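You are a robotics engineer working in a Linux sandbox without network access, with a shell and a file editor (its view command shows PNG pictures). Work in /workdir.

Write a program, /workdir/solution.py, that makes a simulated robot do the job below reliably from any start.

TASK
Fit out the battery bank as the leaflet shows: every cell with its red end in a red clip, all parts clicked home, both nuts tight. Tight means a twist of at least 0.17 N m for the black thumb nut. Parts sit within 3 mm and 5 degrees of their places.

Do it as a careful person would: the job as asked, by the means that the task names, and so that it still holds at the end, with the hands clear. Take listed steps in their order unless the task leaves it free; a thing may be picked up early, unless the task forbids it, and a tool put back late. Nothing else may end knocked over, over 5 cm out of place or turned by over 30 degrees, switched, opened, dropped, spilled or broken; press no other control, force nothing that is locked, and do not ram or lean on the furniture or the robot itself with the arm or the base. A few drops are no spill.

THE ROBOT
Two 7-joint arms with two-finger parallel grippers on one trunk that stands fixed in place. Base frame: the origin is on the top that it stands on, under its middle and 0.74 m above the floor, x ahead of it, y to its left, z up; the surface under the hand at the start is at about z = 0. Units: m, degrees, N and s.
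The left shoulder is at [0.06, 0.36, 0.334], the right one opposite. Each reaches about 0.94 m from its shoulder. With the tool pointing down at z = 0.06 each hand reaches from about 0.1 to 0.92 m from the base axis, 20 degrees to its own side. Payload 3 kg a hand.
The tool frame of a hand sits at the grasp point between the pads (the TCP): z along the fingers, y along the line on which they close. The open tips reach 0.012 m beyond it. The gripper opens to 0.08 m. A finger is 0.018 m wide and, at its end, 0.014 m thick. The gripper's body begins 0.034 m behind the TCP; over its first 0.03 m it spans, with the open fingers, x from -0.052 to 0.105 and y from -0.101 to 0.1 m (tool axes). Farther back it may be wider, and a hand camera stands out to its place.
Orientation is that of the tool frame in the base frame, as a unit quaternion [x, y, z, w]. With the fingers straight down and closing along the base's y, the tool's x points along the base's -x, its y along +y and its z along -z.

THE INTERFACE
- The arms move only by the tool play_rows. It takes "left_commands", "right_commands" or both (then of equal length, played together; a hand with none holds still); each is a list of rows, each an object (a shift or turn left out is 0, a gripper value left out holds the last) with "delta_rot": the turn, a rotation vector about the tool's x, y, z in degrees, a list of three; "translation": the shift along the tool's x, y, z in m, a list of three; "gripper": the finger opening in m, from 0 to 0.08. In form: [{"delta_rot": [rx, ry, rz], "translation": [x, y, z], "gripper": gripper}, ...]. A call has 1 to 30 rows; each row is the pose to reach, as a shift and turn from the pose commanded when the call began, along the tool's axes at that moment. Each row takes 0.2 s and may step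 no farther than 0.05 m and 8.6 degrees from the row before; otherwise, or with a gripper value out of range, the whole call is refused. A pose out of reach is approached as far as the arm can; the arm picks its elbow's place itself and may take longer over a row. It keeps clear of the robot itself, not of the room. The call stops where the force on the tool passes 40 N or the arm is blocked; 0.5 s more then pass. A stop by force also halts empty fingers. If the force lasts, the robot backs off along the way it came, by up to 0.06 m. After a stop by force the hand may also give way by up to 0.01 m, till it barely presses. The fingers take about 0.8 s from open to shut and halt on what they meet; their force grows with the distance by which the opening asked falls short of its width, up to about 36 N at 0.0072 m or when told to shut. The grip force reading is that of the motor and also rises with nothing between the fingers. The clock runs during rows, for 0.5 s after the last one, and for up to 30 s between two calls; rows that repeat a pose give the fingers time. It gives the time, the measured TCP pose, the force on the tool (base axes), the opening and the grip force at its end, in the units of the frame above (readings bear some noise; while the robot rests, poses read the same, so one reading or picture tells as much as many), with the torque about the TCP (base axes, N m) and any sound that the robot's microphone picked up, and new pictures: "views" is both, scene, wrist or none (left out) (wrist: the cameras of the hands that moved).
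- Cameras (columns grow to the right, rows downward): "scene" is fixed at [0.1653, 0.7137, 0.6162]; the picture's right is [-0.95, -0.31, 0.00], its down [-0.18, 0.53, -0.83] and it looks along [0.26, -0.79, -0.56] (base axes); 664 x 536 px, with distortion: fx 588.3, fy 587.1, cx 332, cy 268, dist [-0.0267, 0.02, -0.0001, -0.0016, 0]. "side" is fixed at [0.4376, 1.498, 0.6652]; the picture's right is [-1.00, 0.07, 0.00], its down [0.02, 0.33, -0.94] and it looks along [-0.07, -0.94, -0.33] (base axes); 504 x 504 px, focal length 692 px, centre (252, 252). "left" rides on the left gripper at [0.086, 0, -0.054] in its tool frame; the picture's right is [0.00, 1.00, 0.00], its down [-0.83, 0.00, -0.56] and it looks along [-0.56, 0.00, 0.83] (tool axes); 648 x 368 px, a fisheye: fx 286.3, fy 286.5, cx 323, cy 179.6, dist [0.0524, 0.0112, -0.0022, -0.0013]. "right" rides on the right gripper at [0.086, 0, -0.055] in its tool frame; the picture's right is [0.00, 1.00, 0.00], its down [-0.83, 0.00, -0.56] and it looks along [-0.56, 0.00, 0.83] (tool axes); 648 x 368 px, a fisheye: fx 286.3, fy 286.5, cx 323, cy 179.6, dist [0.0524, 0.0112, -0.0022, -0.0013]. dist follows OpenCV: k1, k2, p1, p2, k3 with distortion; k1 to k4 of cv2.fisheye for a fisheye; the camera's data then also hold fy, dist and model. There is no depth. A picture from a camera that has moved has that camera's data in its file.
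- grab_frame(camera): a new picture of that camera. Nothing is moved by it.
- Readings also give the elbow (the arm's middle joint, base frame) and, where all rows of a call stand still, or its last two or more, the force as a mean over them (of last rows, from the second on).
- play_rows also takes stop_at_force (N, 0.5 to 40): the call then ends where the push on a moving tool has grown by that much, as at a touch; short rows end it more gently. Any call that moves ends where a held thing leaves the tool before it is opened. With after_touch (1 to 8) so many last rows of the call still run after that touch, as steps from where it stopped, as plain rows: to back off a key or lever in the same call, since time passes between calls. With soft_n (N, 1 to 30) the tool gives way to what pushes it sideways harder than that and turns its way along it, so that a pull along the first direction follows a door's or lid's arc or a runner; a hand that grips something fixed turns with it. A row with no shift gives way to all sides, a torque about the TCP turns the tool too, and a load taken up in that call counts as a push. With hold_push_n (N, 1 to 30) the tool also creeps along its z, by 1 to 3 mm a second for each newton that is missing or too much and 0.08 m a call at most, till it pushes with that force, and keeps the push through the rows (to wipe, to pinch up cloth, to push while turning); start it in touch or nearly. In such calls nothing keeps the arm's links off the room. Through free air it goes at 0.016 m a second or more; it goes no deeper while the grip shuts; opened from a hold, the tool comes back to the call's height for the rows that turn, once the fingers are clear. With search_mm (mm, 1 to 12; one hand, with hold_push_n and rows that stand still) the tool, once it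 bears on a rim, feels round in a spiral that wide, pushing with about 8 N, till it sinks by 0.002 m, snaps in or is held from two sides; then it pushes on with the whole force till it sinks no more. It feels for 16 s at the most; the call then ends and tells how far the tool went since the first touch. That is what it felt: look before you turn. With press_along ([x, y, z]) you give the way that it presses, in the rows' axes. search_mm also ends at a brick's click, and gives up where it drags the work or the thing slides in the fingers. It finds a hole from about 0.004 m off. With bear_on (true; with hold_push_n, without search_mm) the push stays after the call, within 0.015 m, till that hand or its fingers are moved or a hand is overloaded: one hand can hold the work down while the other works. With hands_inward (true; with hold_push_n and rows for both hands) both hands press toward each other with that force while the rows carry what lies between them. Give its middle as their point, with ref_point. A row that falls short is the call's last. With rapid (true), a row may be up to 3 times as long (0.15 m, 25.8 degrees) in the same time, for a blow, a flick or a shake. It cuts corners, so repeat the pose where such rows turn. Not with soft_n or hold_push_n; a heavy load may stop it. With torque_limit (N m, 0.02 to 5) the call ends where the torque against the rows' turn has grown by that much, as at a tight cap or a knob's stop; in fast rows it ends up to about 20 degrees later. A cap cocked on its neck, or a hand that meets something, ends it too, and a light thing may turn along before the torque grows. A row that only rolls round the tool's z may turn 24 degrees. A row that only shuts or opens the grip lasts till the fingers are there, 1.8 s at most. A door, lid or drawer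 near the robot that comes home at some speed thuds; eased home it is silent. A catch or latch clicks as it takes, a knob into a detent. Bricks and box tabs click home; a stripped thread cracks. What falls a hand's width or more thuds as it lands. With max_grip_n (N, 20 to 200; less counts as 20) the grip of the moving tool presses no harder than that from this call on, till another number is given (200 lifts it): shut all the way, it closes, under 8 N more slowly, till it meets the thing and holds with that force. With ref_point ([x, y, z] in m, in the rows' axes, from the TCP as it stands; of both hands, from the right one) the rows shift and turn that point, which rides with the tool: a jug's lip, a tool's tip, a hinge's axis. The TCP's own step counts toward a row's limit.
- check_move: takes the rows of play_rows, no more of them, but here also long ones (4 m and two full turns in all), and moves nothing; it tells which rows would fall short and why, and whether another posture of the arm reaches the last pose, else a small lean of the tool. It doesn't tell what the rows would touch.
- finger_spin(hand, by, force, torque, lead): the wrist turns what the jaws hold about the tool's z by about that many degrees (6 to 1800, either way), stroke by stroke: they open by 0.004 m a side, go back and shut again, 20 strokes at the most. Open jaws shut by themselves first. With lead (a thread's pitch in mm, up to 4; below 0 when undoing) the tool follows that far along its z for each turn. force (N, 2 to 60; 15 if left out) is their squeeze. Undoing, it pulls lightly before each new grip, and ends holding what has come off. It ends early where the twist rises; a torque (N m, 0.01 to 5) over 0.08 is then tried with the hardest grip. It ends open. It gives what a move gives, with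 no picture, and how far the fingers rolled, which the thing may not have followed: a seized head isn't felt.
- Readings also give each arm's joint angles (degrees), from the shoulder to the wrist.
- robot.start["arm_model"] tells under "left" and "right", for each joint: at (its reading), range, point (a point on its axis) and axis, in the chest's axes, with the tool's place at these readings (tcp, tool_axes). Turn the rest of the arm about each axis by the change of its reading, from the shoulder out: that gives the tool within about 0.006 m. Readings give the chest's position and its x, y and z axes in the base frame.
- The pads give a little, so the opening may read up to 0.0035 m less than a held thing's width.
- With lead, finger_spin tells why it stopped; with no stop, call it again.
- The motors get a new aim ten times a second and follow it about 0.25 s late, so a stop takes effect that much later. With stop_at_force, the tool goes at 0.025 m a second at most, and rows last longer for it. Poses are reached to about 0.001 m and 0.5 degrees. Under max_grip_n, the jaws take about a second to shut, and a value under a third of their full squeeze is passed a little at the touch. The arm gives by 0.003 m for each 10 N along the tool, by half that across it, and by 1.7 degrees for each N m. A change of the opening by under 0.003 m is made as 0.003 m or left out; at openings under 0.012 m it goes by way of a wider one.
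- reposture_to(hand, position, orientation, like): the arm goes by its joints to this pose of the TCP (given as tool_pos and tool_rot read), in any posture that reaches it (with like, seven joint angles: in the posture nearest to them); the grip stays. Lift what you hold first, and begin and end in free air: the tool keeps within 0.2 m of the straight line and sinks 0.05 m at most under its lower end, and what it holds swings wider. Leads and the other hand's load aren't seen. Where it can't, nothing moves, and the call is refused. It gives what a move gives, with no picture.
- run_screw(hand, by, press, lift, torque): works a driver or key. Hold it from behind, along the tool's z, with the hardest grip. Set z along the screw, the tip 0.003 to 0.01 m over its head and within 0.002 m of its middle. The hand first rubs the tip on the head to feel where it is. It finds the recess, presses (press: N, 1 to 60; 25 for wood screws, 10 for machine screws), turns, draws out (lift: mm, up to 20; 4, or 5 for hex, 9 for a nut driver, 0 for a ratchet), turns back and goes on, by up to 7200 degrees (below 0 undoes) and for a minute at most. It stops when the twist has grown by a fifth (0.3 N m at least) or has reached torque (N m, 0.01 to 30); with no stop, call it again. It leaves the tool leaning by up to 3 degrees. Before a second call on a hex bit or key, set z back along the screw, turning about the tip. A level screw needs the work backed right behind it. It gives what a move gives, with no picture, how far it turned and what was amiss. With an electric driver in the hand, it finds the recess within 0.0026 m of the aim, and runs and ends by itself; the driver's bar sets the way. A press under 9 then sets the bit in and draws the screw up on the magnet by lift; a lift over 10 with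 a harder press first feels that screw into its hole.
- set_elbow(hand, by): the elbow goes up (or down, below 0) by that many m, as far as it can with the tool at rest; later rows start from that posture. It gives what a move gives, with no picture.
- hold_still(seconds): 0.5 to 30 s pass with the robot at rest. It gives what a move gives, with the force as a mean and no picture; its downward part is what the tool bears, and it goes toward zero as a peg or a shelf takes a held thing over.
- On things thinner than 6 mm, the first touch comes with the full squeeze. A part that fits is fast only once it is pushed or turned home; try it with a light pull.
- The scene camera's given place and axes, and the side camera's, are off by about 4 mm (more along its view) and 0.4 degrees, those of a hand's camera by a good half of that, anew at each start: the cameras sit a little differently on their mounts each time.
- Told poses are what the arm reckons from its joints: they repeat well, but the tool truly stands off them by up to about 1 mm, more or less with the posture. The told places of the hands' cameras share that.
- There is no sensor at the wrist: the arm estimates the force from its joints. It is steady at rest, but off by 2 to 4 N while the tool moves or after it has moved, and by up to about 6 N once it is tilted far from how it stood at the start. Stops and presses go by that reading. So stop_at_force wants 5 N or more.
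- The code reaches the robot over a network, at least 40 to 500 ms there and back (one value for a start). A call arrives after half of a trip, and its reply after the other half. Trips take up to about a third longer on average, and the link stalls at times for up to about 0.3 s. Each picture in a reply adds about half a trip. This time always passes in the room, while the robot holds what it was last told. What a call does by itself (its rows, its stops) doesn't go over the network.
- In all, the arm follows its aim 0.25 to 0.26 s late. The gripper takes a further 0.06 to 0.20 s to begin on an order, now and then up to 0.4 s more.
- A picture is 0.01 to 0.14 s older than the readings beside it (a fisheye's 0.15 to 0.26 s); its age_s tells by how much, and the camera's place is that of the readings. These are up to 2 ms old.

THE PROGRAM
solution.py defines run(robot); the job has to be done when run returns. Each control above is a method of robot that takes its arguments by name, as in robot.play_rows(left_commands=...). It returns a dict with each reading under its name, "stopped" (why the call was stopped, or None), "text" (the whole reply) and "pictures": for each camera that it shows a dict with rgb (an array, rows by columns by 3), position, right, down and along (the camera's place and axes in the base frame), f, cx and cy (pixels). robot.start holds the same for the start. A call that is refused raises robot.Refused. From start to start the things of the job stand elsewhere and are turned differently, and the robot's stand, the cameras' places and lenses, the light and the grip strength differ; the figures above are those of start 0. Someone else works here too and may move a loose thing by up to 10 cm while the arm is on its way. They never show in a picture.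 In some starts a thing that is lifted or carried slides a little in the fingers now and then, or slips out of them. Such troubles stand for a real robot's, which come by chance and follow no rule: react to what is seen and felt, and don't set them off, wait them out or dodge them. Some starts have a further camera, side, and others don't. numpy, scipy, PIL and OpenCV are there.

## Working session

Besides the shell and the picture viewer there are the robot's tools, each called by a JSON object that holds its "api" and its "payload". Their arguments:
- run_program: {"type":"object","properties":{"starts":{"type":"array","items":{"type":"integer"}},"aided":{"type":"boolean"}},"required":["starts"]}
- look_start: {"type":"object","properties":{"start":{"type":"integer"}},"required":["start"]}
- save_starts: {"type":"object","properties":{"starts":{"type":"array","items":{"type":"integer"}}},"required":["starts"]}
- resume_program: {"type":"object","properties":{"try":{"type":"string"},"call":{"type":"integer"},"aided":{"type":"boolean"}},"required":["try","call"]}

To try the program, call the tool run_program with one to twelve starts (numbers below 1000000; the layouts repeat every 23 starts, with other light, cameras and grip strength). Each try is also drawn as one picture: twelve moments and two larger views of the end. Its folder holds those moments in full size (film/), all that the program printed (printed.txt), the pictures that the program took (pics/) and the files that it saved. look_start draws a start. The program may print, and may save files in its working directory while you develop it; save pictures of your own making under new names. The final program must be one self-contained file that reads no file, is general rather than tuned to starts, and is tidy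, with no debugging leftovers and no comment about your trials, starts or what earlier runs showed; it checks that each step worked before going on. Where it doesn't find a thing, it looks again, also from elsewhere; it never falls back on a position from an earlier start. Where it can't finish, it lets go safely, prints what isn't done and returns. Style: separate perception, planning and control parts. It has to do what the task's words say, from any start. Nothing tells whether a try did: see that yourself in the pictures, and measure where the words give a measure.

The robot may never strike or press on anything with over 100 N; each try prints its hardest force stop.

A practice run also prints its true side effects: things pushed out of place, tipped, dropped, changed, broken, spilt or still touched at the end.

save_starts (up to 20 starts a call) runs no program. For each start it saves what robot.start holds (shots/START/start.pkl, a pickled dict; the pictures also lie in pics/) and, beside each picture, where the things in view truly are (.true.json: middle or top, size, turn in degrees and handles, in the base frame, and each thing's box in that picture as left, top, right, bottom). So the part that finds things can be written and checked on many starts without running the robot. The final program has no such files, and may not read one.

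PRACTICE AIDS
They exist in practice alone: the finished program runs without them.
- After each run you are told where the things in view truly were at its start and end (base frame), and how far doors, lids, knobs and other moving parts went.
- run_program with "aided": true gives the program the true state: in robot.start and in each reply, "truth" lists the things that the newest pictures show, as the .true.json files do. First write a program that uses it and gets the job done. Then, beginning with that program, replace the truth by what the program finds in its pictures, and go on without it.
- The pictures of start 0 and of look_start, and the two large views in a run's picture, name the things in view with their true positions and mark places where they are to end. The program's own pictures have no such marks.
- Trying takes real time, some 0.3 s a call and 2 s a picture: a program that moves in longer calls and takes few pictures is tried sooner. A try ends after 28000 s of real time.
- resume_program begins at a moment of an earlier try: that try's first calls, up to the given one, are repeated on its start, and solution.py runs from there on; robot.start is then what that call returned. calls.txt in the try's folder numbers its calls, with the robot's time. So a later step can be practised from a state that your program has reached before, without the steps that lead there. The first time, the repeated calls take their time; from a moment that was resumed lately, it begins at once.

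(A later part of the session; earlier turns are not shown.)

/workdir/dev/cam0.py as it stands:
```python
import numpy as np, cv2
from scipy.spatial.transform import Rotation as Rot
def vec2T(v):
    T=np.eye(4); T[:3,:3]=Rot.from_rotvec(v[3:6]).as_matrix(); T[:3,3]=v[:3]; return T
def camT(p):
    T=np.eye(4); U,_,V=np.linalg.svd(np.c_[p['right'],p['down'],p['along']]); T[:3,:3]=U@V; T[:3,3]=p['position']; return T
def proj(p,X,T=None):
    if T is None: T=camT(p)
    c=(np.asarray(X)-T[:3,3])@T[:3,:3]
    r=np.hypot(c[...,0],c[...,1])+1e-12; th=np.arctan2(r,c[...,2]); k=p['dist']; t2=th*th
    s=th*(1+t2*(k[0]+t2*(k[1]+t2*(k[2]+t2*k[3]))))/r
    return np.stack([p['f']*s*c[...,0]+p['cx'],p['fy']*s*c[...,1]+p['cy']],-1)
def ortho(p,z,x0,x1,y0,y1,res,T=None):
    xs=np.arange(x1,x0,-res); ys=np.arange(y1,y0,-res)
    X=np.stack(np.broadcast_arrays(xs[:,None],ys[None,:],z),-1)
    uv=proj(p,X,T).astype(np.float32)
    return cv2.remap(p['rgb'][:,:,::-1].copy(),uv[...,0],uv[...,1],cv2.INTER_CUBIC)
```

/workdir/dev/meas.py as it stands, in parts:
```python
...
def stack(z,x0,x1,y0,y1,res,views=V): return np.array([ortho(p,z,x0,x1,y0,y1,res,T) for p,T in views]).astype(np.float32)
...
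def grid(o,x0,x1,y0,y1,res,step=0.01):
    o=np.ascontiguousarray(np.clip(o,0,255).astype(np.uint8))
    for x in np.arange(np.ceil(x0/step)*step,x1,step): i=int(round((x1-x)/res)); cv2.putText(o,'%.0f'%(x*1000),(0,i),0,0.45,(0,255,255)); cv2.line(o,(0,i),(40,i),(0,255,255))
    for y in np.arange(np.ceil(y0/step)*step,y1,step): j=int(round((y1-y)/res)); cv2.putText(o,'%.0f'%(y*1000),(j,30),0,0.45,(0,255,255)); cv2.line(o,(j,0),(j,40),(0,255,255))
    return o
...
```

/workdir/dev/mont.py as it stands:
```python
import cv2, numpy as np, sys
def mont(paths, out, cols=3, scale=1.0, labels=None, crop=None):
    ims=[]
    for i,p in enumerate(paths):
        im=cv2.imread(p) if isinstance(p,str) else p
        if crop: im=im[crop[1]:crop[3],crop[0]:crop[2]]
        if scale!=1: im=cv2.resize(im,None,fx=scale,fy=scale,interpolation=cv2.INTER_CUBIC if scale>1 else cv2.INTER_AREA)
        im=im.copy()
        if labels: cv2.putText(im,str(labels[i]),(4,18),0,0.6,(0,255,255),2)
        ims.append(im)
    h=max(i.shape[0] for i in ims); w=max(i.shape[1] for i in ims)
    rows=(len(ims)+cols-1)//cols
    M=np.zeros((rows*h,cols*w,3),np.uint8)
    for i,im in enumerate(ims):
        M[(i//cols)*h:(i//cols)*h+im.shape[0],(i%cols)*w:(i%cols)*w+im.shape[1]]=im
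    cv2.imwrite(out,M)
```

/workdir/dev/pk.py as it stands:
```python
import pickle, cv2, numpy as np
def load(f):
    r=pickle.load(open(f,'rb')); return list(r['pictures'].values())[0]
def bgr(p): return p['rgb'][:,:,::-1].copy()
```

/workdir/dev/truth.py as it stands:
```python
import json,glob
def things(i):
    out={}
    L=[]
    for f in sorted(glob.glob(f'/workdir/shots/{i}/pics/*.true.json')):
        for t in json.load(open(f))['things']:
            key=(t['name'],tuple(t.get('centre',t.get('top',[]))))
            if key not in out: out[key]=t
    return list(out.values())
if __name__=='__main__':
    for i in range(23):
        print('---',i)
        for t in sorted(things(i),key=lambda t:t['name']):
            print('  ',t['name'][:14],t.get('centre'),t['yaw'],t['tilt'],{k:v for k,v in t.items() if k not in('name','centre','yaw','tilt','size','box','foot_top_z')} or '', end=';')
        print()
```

View /workdir/view/a.png

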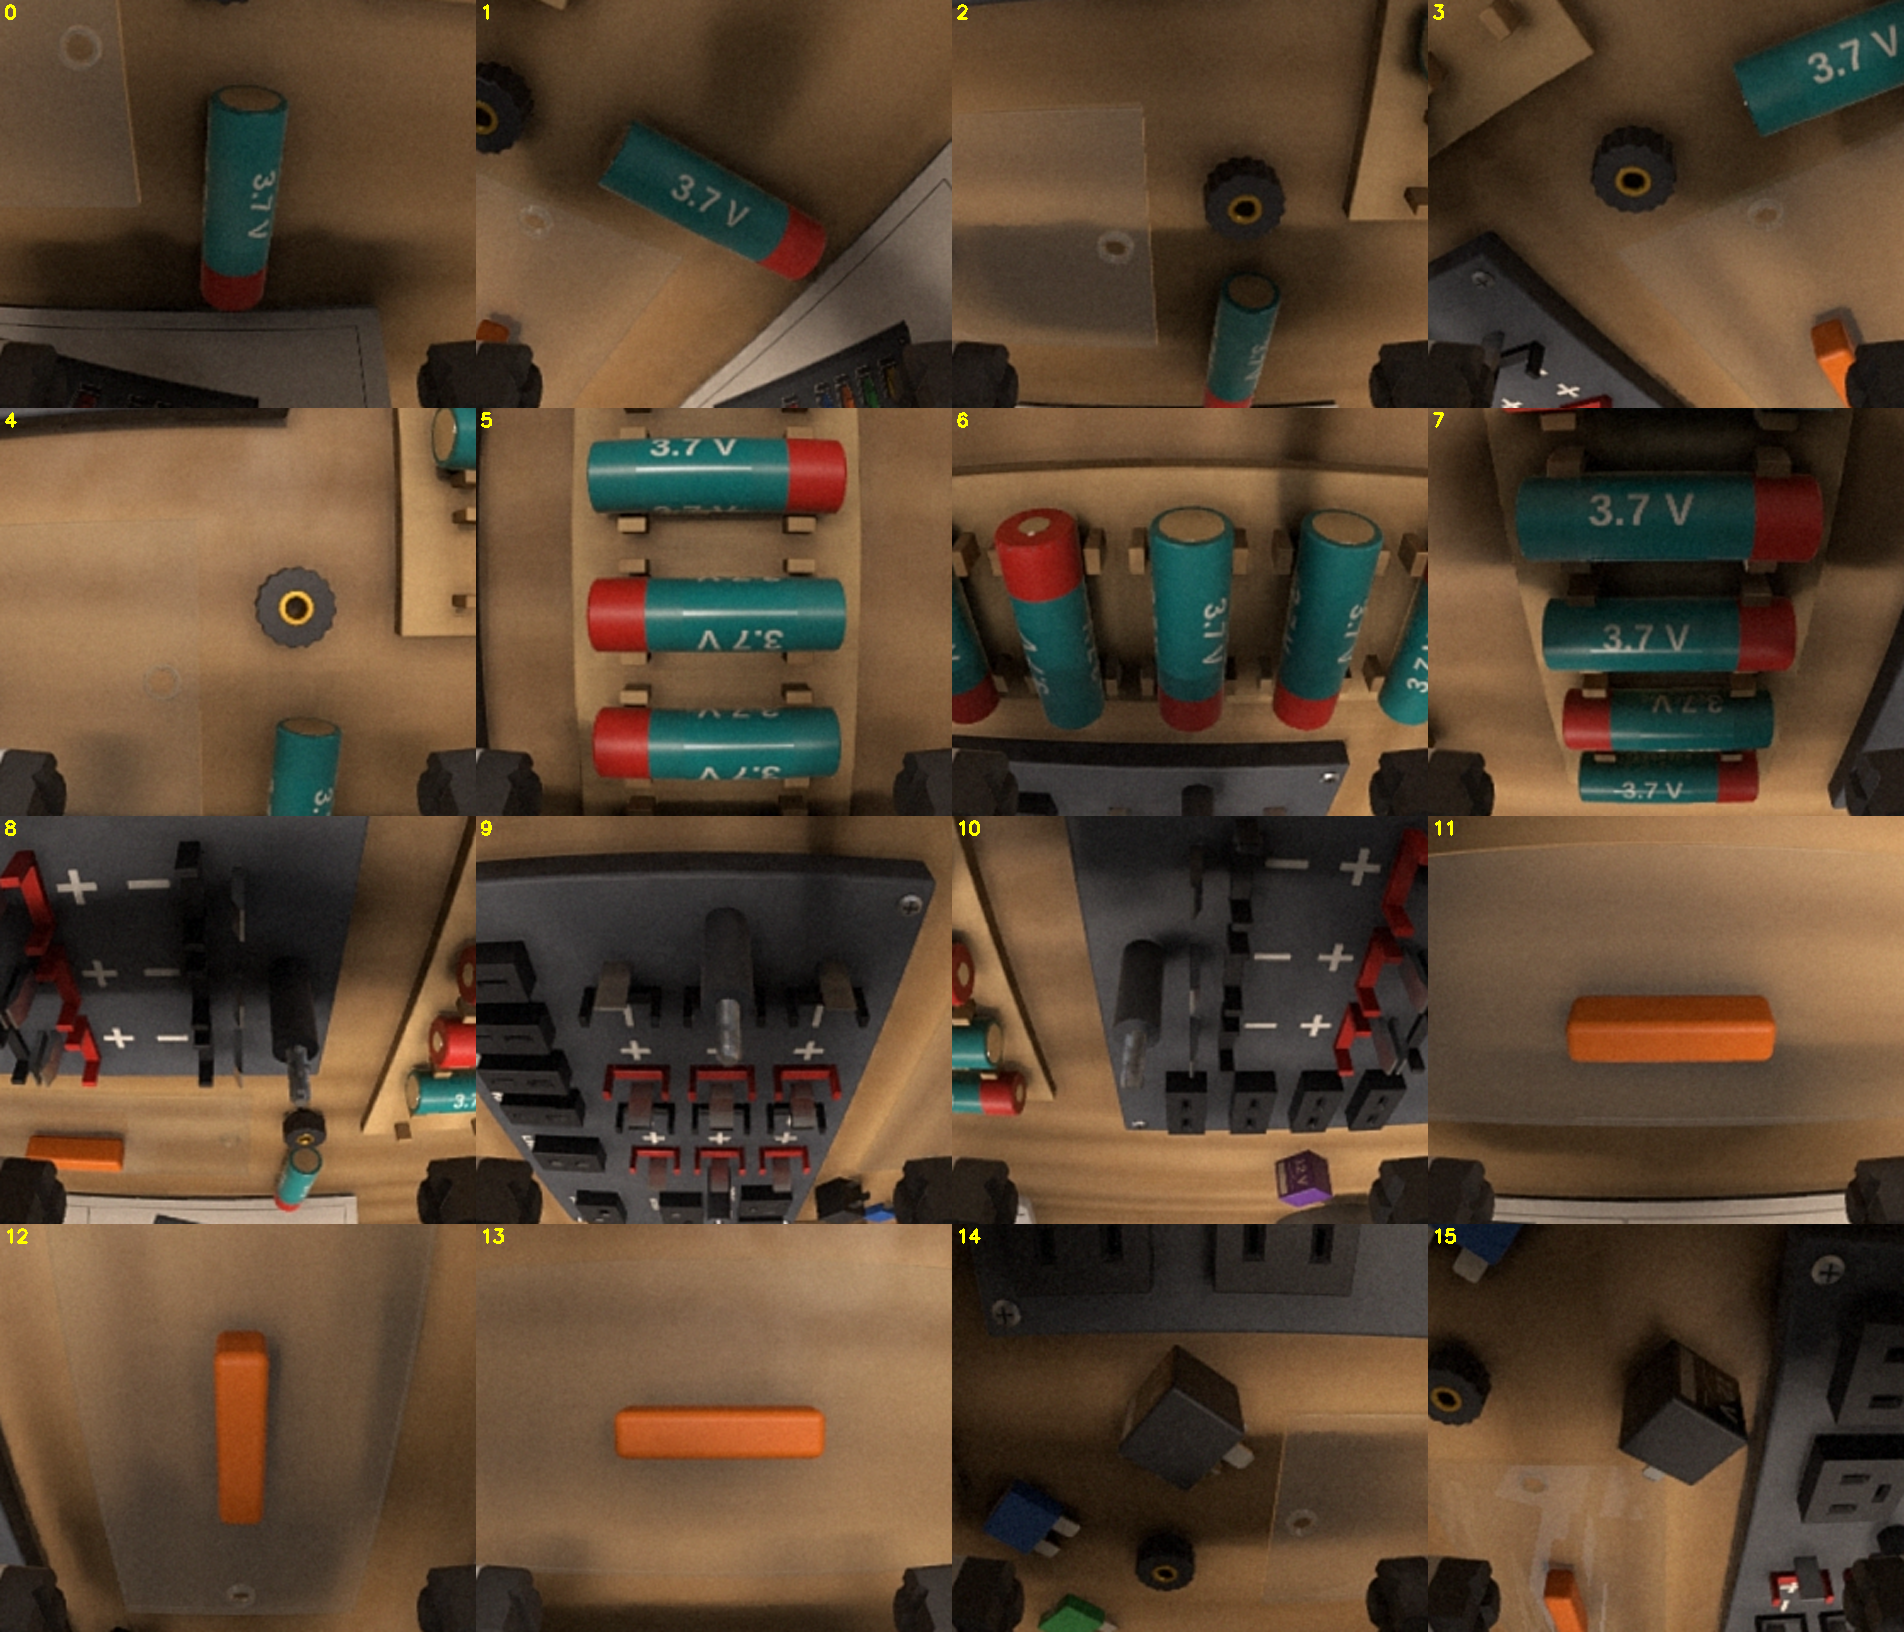

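View /workdir/view/b.png

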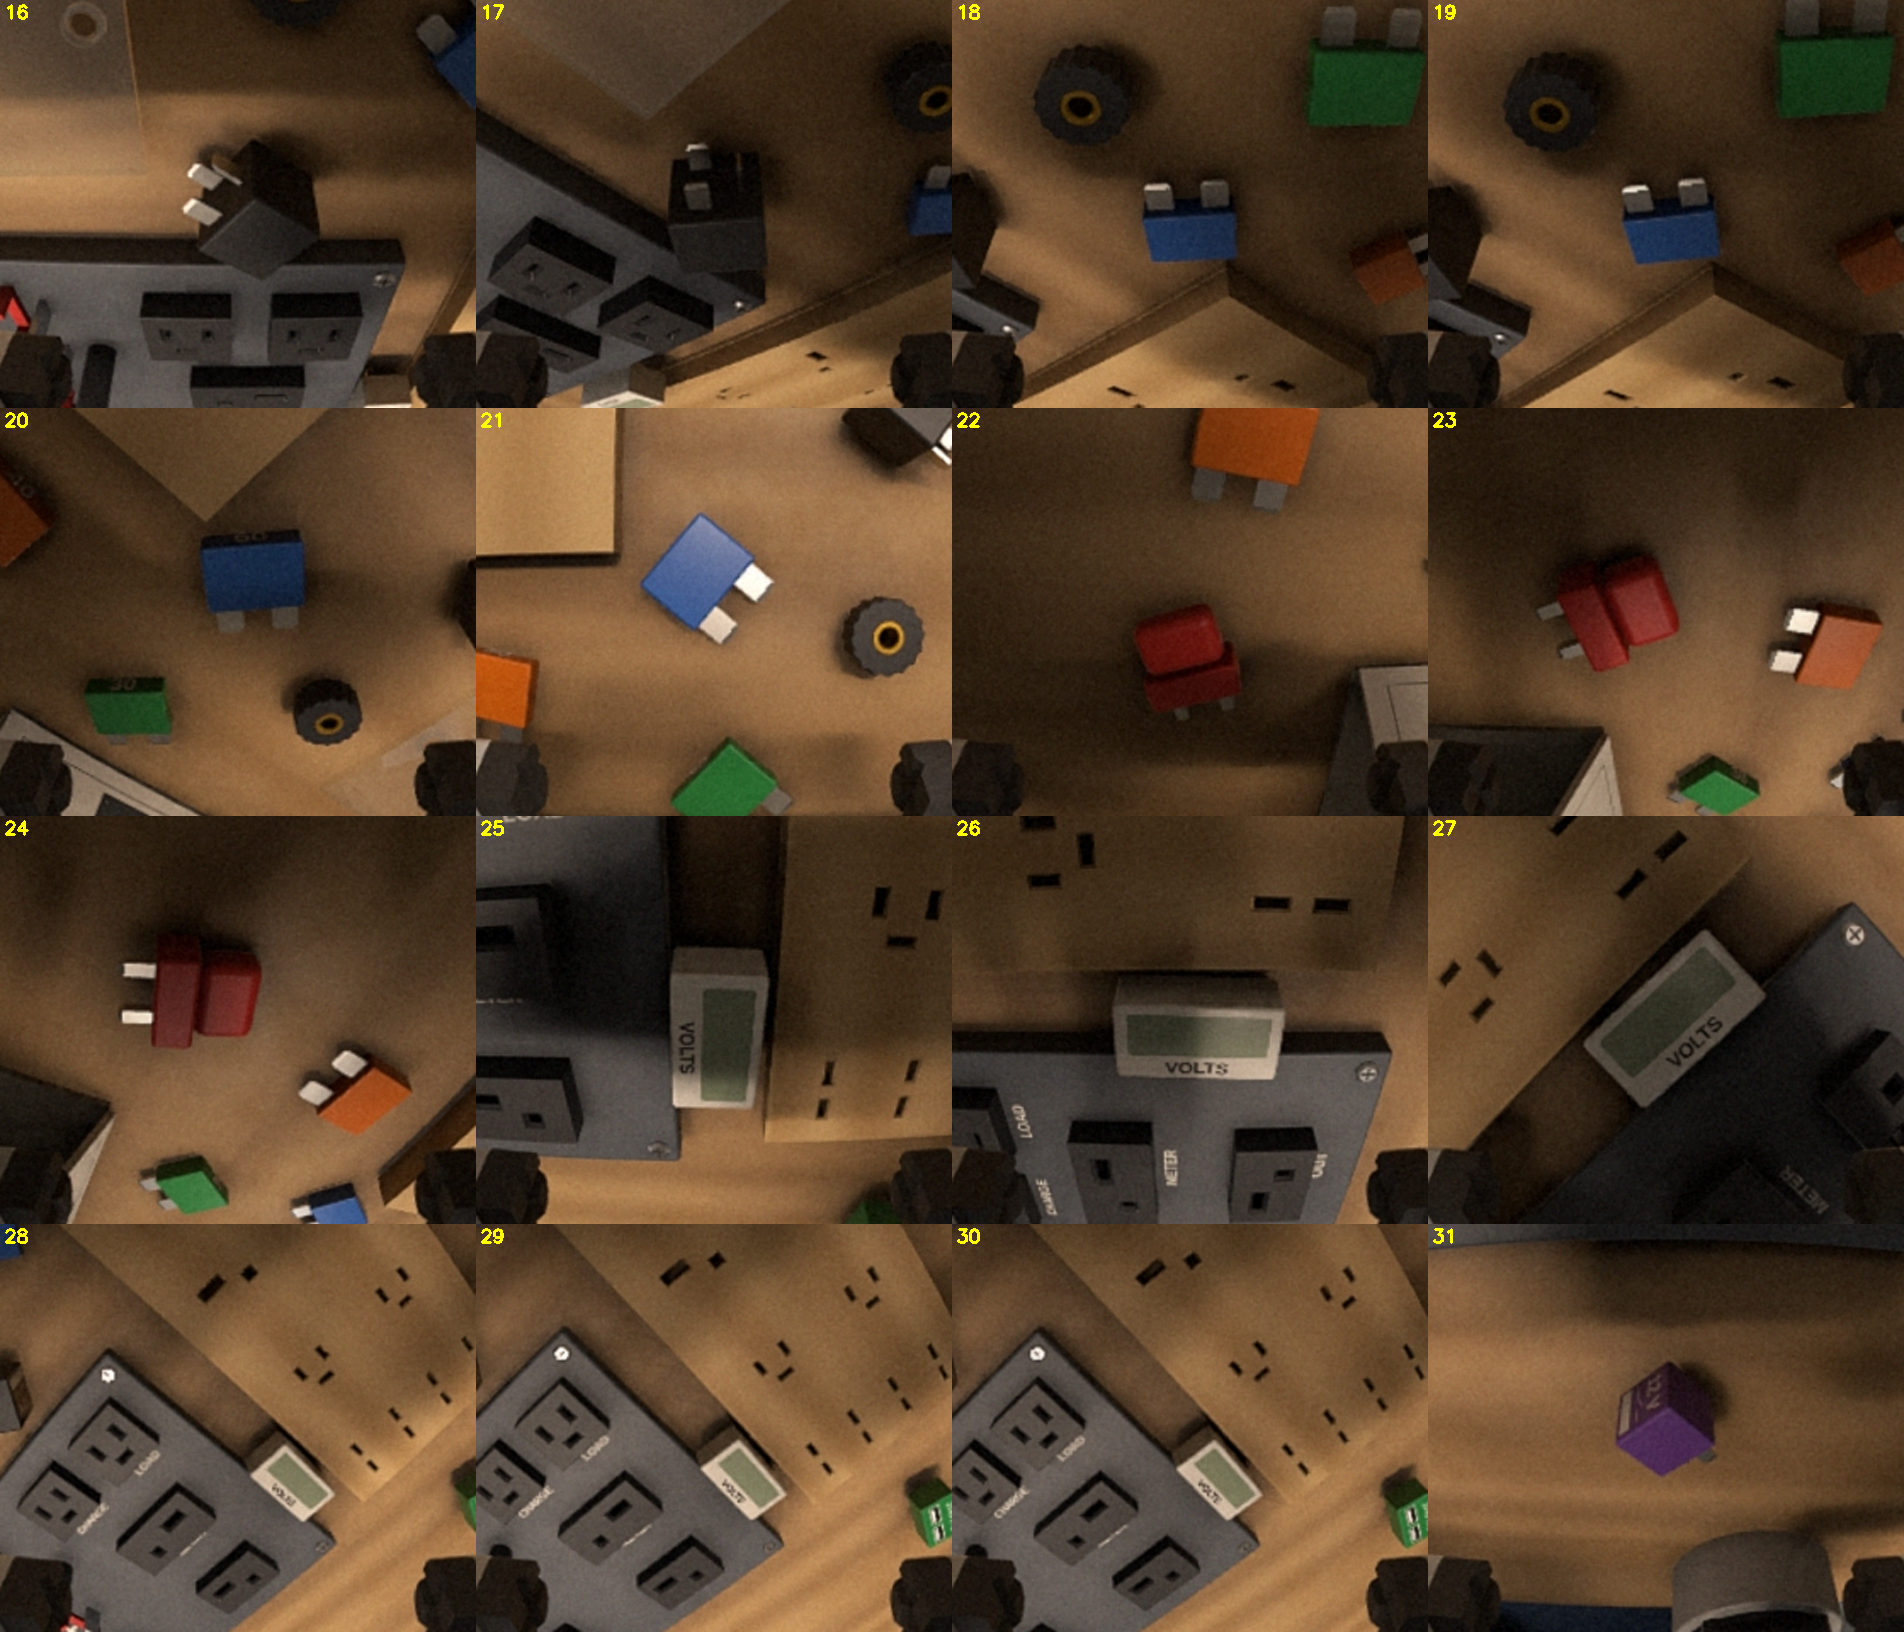

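View /workdir/runs/006_start0/film.png

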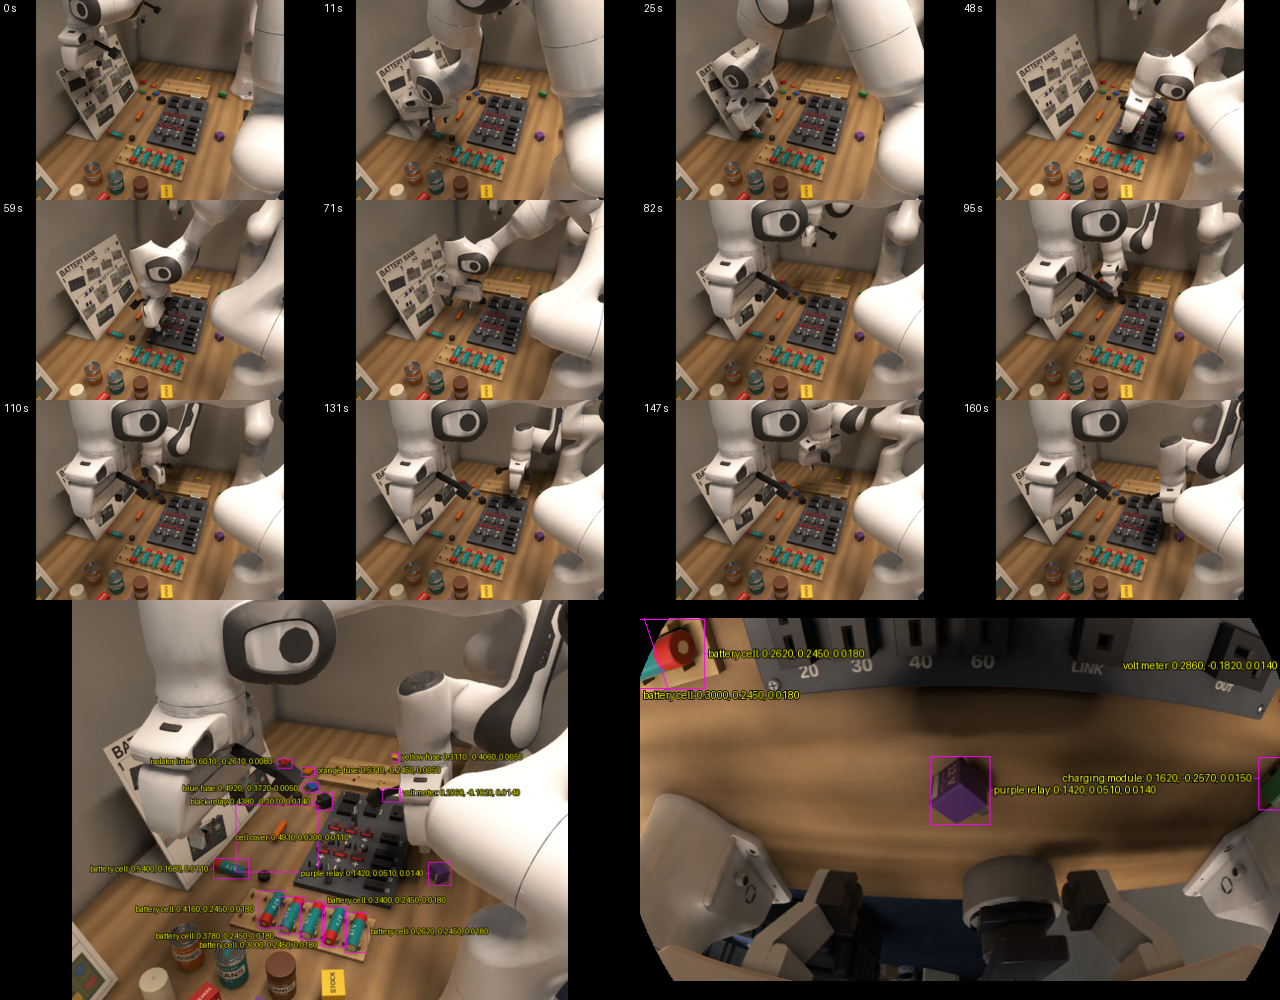

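```bash
cd /workdir/dev; ls ../runs/006_start0/film; python3 -c "
from mont import *; from pk import *
import os
L=[i for i in range(23) if os.path.exists(f'../shots/{i}/pics/000_side.png')]
print(L)
mont([f'../shots/{i}/pics/000_side.png' for i in (0,2,3,8,9,10,12,17)],'../view/a.png',4,1,labels=(0,2,3,8,9,10,12,17))
"
```

```text
00_0s.png
01_11s.png
02_25s.png
03_48s.png
04_59s.png
05_71s.png
06_82s.png
07_95s.png
08_110s.png
09_131s.png
10_147s.png
11_160s.png
[0, 1, 2, 3, 4, 5, 6, 7, 8, 9, 10, 11, 12, 13, 14, 15, 16, 17, 18, 19, 20, 21, 22]
```

View /workdir/view/a.png

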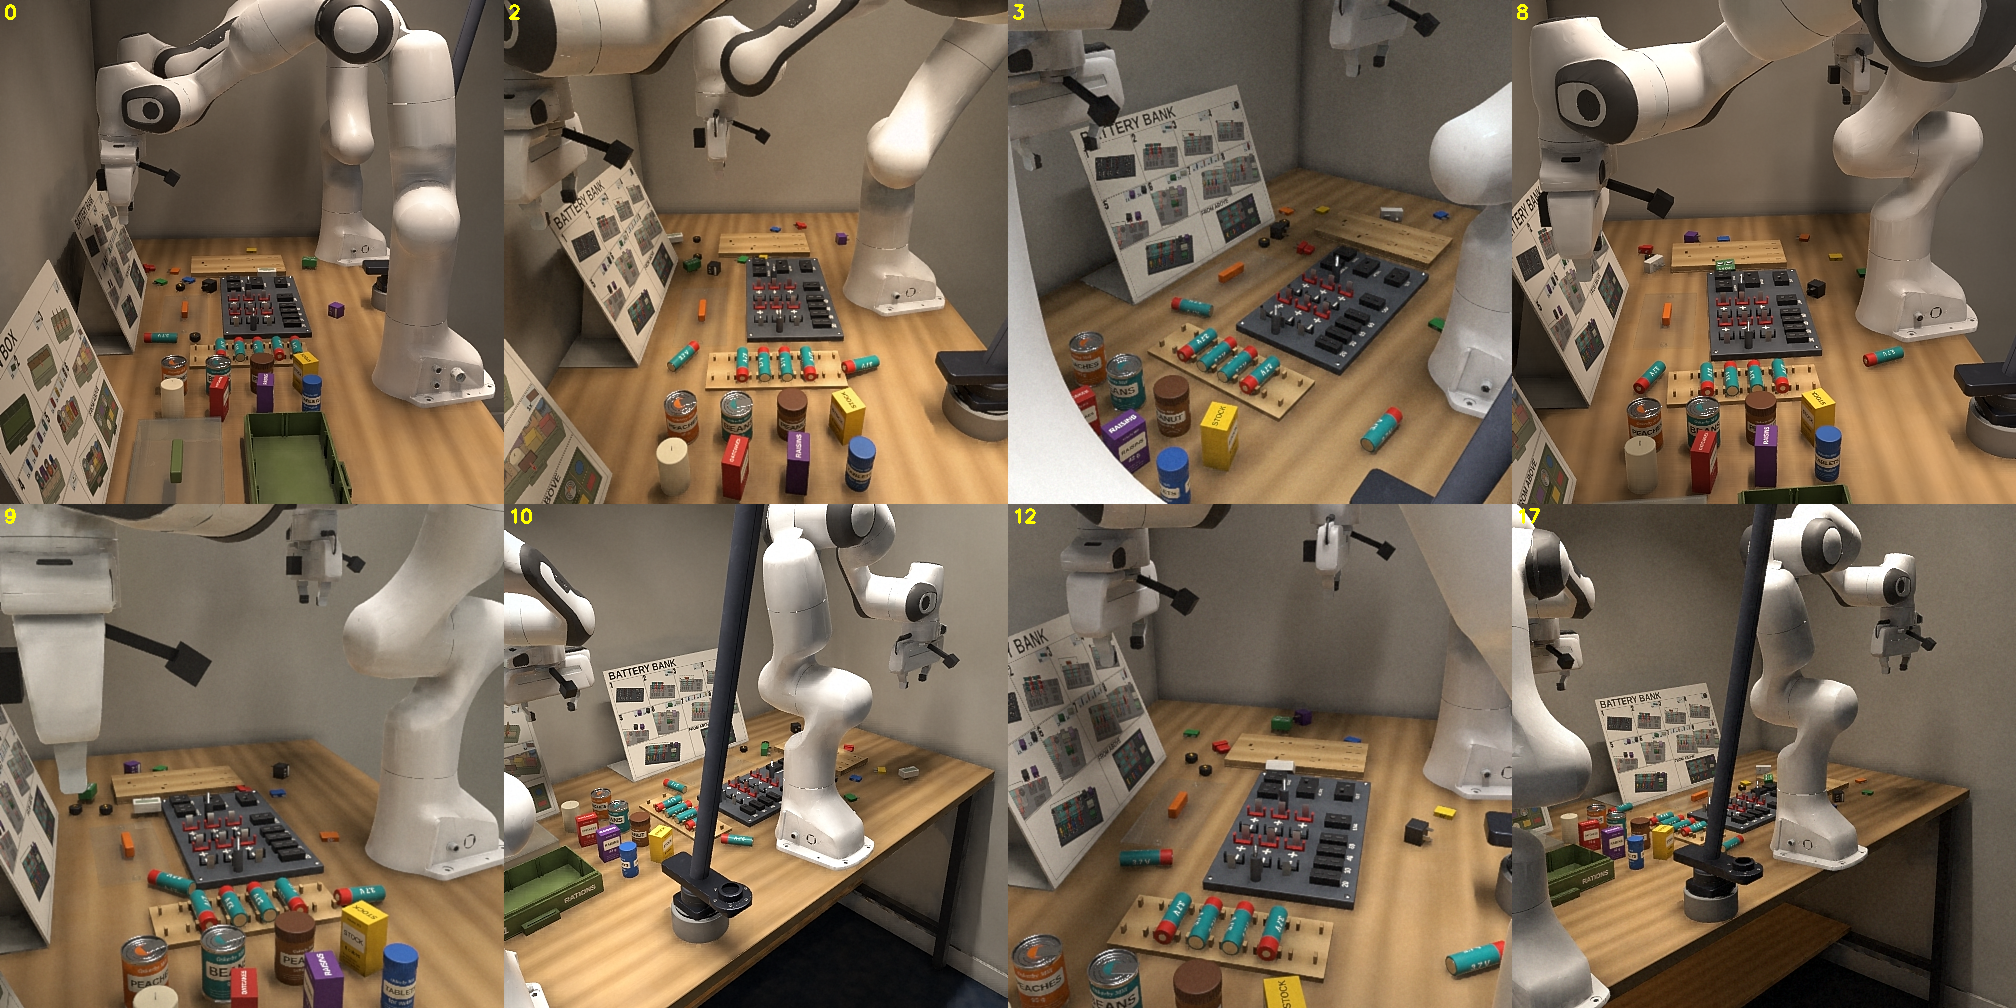

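```bash
cd /workdir/dev; cat >> cam0.py <<'E'
_fish=proj
def proj(p,X,T=None):
    if p.get('model')=='fisheye': return _fish(p,X,T)
    if T is None: T=camT(p)
    c=(np.asarray(X)-T[:3,3])@T[:3,:3]
    z=np.maximum(c[...,2],1e-3); x=c[...,0]/z; y=c[...,1]/z; k=p.get('dist',np.zeros(5)); r2=np.minimum(x*x+y*y,1.5)
    g=1+r2*(k[0]+r2*(k[1]+r2*k[4]))
    return np.stack([p['f']*(x*g+2*k[2]*x*y+k[3]*(r2+2*x*x))+p['cx'],p.get('fy',p['f'])*(y*g+k[2]*(r2+2*y*y)+2*k[3]*x*y)+p['cy']],-1)
E
cat > off.py <<'E'
from truth import things
import numpy as np, pickle
def board(i):
    c=[t['centre'] for t in things(i) if t['name']=='battery cell' and t['tilt']==4 and t['centre'][2]>0.017]
    y=c[0][1]-0.245+0.0521
    return np.array([0.3427-(0.05 if i in(2,10) else 0),y,0])
def start(i): return pickle.load(open(f'/workdir/shots/{i}/start.pkl','rb'))
E
cat > m3.py <<'E'
from meas import *; from off import *
S=[]
e=(-0.4,0.55,-0.8,0.7,0.001)
for i in range(23):
    b=board(i); s=start(i)
    for c in ('scene','side'):
        p=s['pictures'][c]; T=camT(p); T[:3,3]-=b
        o=ortho(p,0,*e,T); S.append(o)
S=np.array(S)
out=np.zeros(S.shape[1:],np.uint8)
for r in range(0,S.shape[1],50):
    A=S[:,r:r+50].astype(np.float32); A[(A==0).all(-1)]=np.nan; out[r:r+50]=np.nan_to_num(np.nanmedian(A,0))
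cv2.imwrite('../view/a.png',grid(out*1.2,*e,step=0.05))
for i in range(23):
    b=board(i)
    L=[(round(np.hypot(t['centre'][0]-0.06,t['centre'][1]+0.36),3),round(np.hypot(t['centre'][0]-0.06,t['centre'][1]-0.36),3),t['name'],t['yaw']) for t in things(i)]
    print(i,b[:2].round(3),[l for l in L if l[0]<0.26 and l[1]>0.72])
E
python3 m3.py 2>/dev/null | sed 's/np.float64//g'
```

```text
0 [0.343 0.052] [((0.255), (0.806), 'yellow fuse', -95.0)]
1 [ 0.343 -0.048] [((0.151), (0.781), 'isolator link', -142.0)]
2 [ 0.293 -0.298] []
3 [ 0.343 -0.348] [((0.118), (0.805), 'green fuse', -103.0), ((0.222), (0.942), 'purple relay', -113.0)]
4 [ 0.343 -0.248] [((0.132), (0.727), 'yellow fuse', 101.0), ((0.144), (0.82), 'black relay', -21.0), ((0.248), (0.959), 'purple relay', -154.0)]
5 [0.343 0.052] [((0.25), (0.823), 'black relay', -154.0)]
6 [0.343 0.052] [((0.227), (0.749), 'blue fuse', 71.0)]
7 [ 0.343 -0.248] [((0.255), (0.964), 'orange fuse', -176.0), ((0.201), (0.921), 'black relay', 169.0), ((0.132), (0.785), 'purple relay', 162.0)]
8 [ 0.343 -0.348] [((0.194), (0.914), 'green fuse', -178.0), ((0.169), (0.834), 'black relay', 44.0)]
9 [ 0.343 -0.448] [((0.135), (0.815), 'orange fuse', -102.0)]
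10 [ 0.293 -0.398] [((0.209), (0.927), 'green fuse', -105.0), ((0.14), (0.856), 'purple relay', 115.0)]
11 [0.343 0.052] [((0.234), (0.792), 'green fuse', -88.0)]
12 [ 0.343 -0.048] [((0.118), (0.832), 'orange fuse', -20.0), ((0.231), (0.846), 'blue fuse', 66.0)]
13 [ 0.343 -0.048] [((0.16), (0.81), 'orange fuse', 25.0), ((0.215), (0.879), 'black relay', -96.0)]
14 [ 0.343 -0.448] []
15 [0.343 0.052] [((0.156), (0.79), 'black relay', -25.0)]
16 [ 0.343 -0.048] [((0.124), (0.798), 'orange fuse', -9.0), ((0.236), (0.894), 'charging module', 103.0)]
17 [ 0.343 -0.448] [((0.15), (0.84), 'purple relay', 159.0)]
18 [0.343 0.052] [((0.238), (0.763), 'volt meter', 42.0)]
19 [ 0.343 -0.048] [((0.14), (0.831), 'purple relay', -155.0)]
20 [0.343 0.052] []
21 [ 0.343 -0.348] [((0.128), (0.813), 'yellow fuse', 28.0)]
22 [ 0.343 -0.048] [((0.221), (0.865), 'blue fuse', -143.0), ((0.15), (0.826), 'black relay', -139.0)]
```

View /workdir/view/a.png

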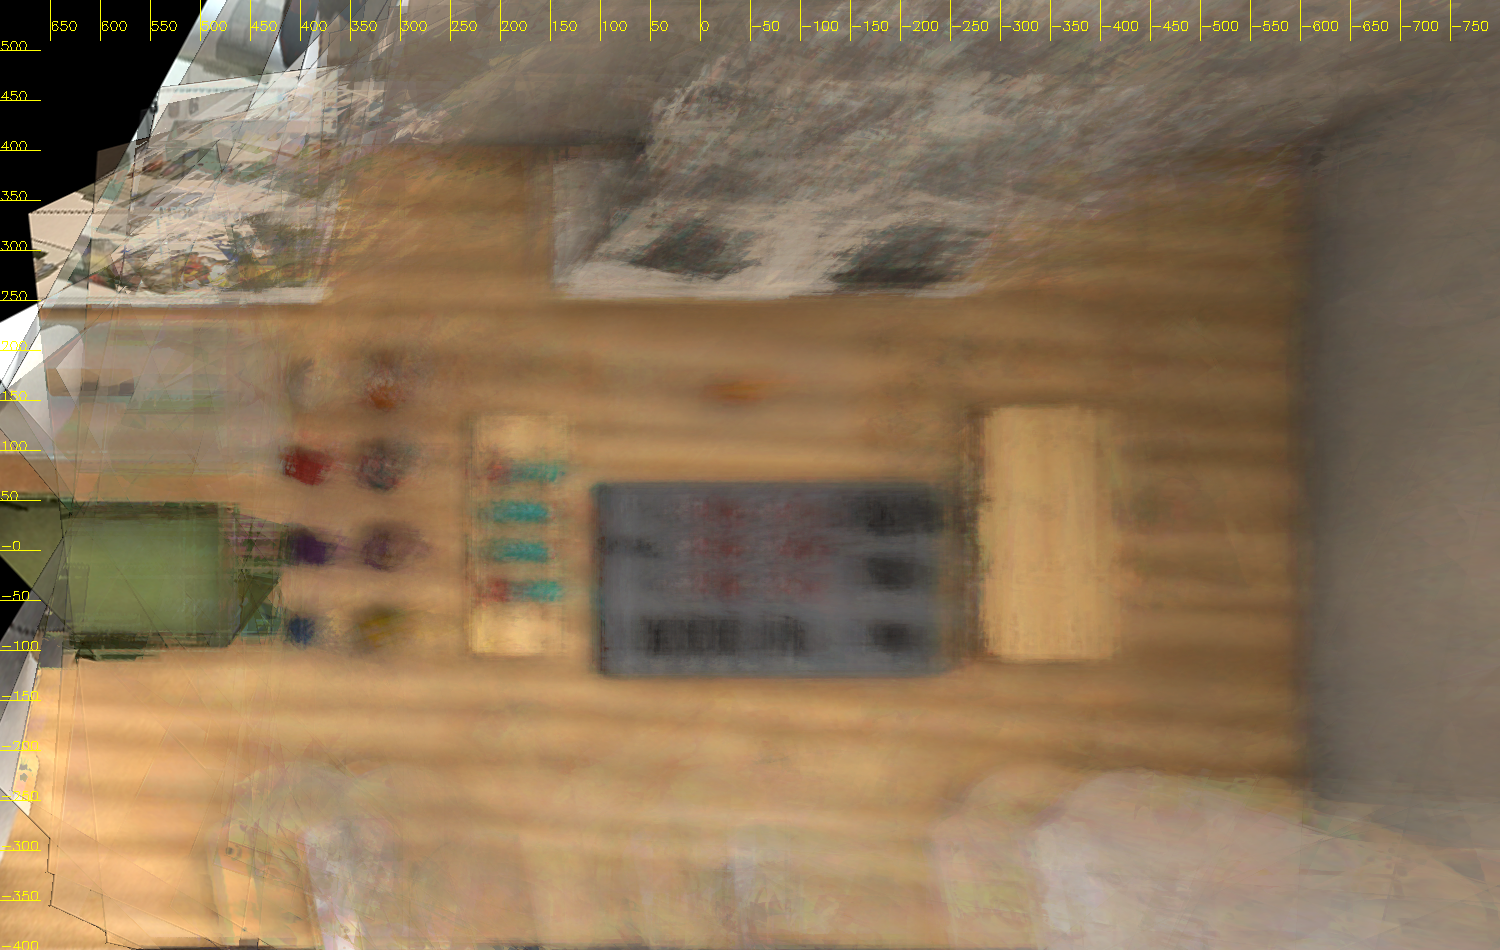

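```bash
cd /workdir
mkdir -p src; cat > src/10_geometry.py <<'E'
# ======================================================================================
# Geometry
# ======================================================================================

MM = 0.001
EX, EY, EZ = np.eye(3)


def unit(v):
    v = np.asarray(v, float)
    return v / (np.linalg.norm(v, axis=-1, keepdims=True) + 1e-12)


def frame(position=(0, 0, 0), rotation=None):
    """A rigid transform as a 4 x 4 matrix."""
    T = np.eye(4)
    T[:3, 3] = position
    if rotation is not None:
        T[:3, :3] = rotation
    return T


def shift(x=0.0, y=0.0, z=0.0):
    return frame((x, y, z))


def turn(axis, degrees):
    return twist(np.r_[0, 0, 0, unit(axis) * np.radians(degrees)])


def twist(v):
    """The transform of a shift v[:3] and a rotation vector v[3:]."""
    return frame(v[:3], cv2.Rodrigues(np.asarray(v[3:6], float))[0])


def untwist(T):
    return np.r_[T[:3, 3], Rotation.from_matrix(T[:3, :3]).as_rotvec()]


def inv(T):
    return frame(-T[:3, 3] @ T[:3, :3], T[:3, :3].T)


def apply(T, points):
    return np.asarray(points, float) @ T[:3, :3].T + T[:3, 3]


def moved(T, offset):
    """T shifted along the axes of the frame that it is given in."""
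    return frame(T[:3, 3] + offset, T[:3, :3])


def aimed(position, z, y):
    """The frame with the z axis given and its y axis as near to y as can be."""
    z = unit(z)
    x = unit(np.cross(y, z))
    return frame(position, np.c_[x, np.cross(z, x), z])


def gap(A, B):
    """The distance (m) and the angle (degrees) between two frames."""
    d = untwist(inv(A) @ B)
    return np.linalg.norm(d[:3]), np.degrees(np.linalg.norm(d[3:]))
E
cat > dev/head.py <<'E'
import numpy as np, cv2, itertools, pickle, time
from scipy.spatial.transform import Rotation
E
cat > dev/k2.py <<'E'
exec(open('/workdir/dev/head.py').read()); exec(open('/workdir/src/10_geometry.py').read())
from off import *
np.set_printoptions(precision=4,suppress=True,linewidth=200)
A=[0,0,0,0.0825,-0.0825,0,0.088]; D=[0,0,0.316,0,0.384,0,0]; AL=[0,-90,90,90,-90,90,90]
def fk(q):
    T=np.eye(4)
    for i in range(7): T=T@turn(EX,AL[i])@shift(A[i],0,D[i])@turn(EZ,q[i])
    return T
for i in (0,8,10,15):
  s=start(i)
  for h,sg in (('left',-1),('right',1)):
    m=s['arm_model'][h]; r=np.array(m['at'])
    q=[sg*r[0],r[1],sg*r[2],-r[3],sg*r[4],180-r[5],-sg*(r[6]+45)]
    T=frame(np.array(m['point'][0])+s['chest position'])@fk(q)
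    print(i,h,untwist(inv(T)@frame(s[h+'_tool_pos'],Rotation.from_quat(s[h+'_tool_rot']).as_matrix()))*[1,1,1,57.3,57.3,57.3])
    q[6]*=-1;T=frame(np.array(m['point'][0])+s['chest position'])@fk(q)
    print(i,h,untwist(inv(T)@frame(s[h+'_tool_pos'],Rotation.from_quat(s[h+'_tool_rot']).as_matrix()))*[1,1,1,57.3,57.3,57.3])
E
cd dev; python3 k2.py
```

```text
0 left [-0.0001 -0.0001  0.2067 -0.0028  0.0078 92.8964]
0 left [   0.0002   -0.        0.2067    0.0095   -0.0007 -135.0404]
0 right [   0.0004    0.0002    0.2067    0.0102    0.0253 -118.3108]
0 right [  0.      -0.0005   0.2067  -0.028   -0.0073 134.9879]
8 left [-0.0002  0.0003  0.207  -0.0124 -0.0012 52.11  ]
8 left [   0.0002   -0.0003    0.207    -0.0005    0.0153 -135.0837]
8 right [-0.0006 -0.0002  0.207   0.0582  0.0099 47.9231]
8 right [  0.0002  -0.0006   0.207    0.0438   0.0585 135.0095]
10 left [-0.0001  0.      0.2069  0.0205 -0.0112 52.8919]
10 left [   0.0001   -0.        0.2069   -0.0154   -0.0242 -134.9819]
10 right [-0.0005 -0.0003  0.207  -0.028   0.003  47.1414]
10 right [  0.0003  -0.0005   0.207   -0.0276  -0.0214 134.9878]
15 left [ 0.0002 -0.0001  0.2067 -0.0055  0.0255 99.0194]
15 left [  -0.        0.0003    0.2067    0.0283   -0.0075 -135.0579]
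15 right [  -0.        0.0002    0.2066   -0.0095    0.0093 -117.5575]
15 right [  0.0002  -0.       0.2066  -0.002   -0.014  135.0011]
```

```bash
cd /workdir/dev; cat > m4.py <<'E'
from meas import *
def plane(p,T,o,u,v,e,res):
    us=np.arange(e[1],e[0],-res); vs=np.arange(e[3],e[2],-res)
    X=np.array(o)+us[:,None,None]*np.array(u)+vs[None,:,None]*np.array(v)
    uv=proj(p,X,T).astype(np.float32)
    return grid(cv2.remap(bgr(p),uv[...,0],uv[...,1],cv2.INTER_CUBIC)*1.3,*e,res)
if __name__=='__main__':
  ims=[]
  for n,dy,e,res in (('G2',0.009,(-0.02,0.05,-0.005,0.075),0.000125),('G5',0.009,(-0.02,0.05,-0.04,0.04),0.000125),('G0',0.054,(-0.02,0.05,-0.04,0.04),0.000125),('G0',0.0,(-0.02,0.12,-0.11,0.06),0.00026),('G0',0.095,(-0.02,0.12,-0.08,0.08),0.00026),('G2',0.02,(-0.02,0.12,-0.03,0.13),0.00026)):
    p=load(f'../runs/005_start0/{n}.pkl'); T=camT(p)@vec2T(D0[0])
    ims.append(plane(p,T,(0.38,-0.12+dy,0.2),(0,0,1),(1,0,0),e,res))
  mont(ims,'../view/a.png',3)
E
python3 m4.py
```

```text
(no output)
```

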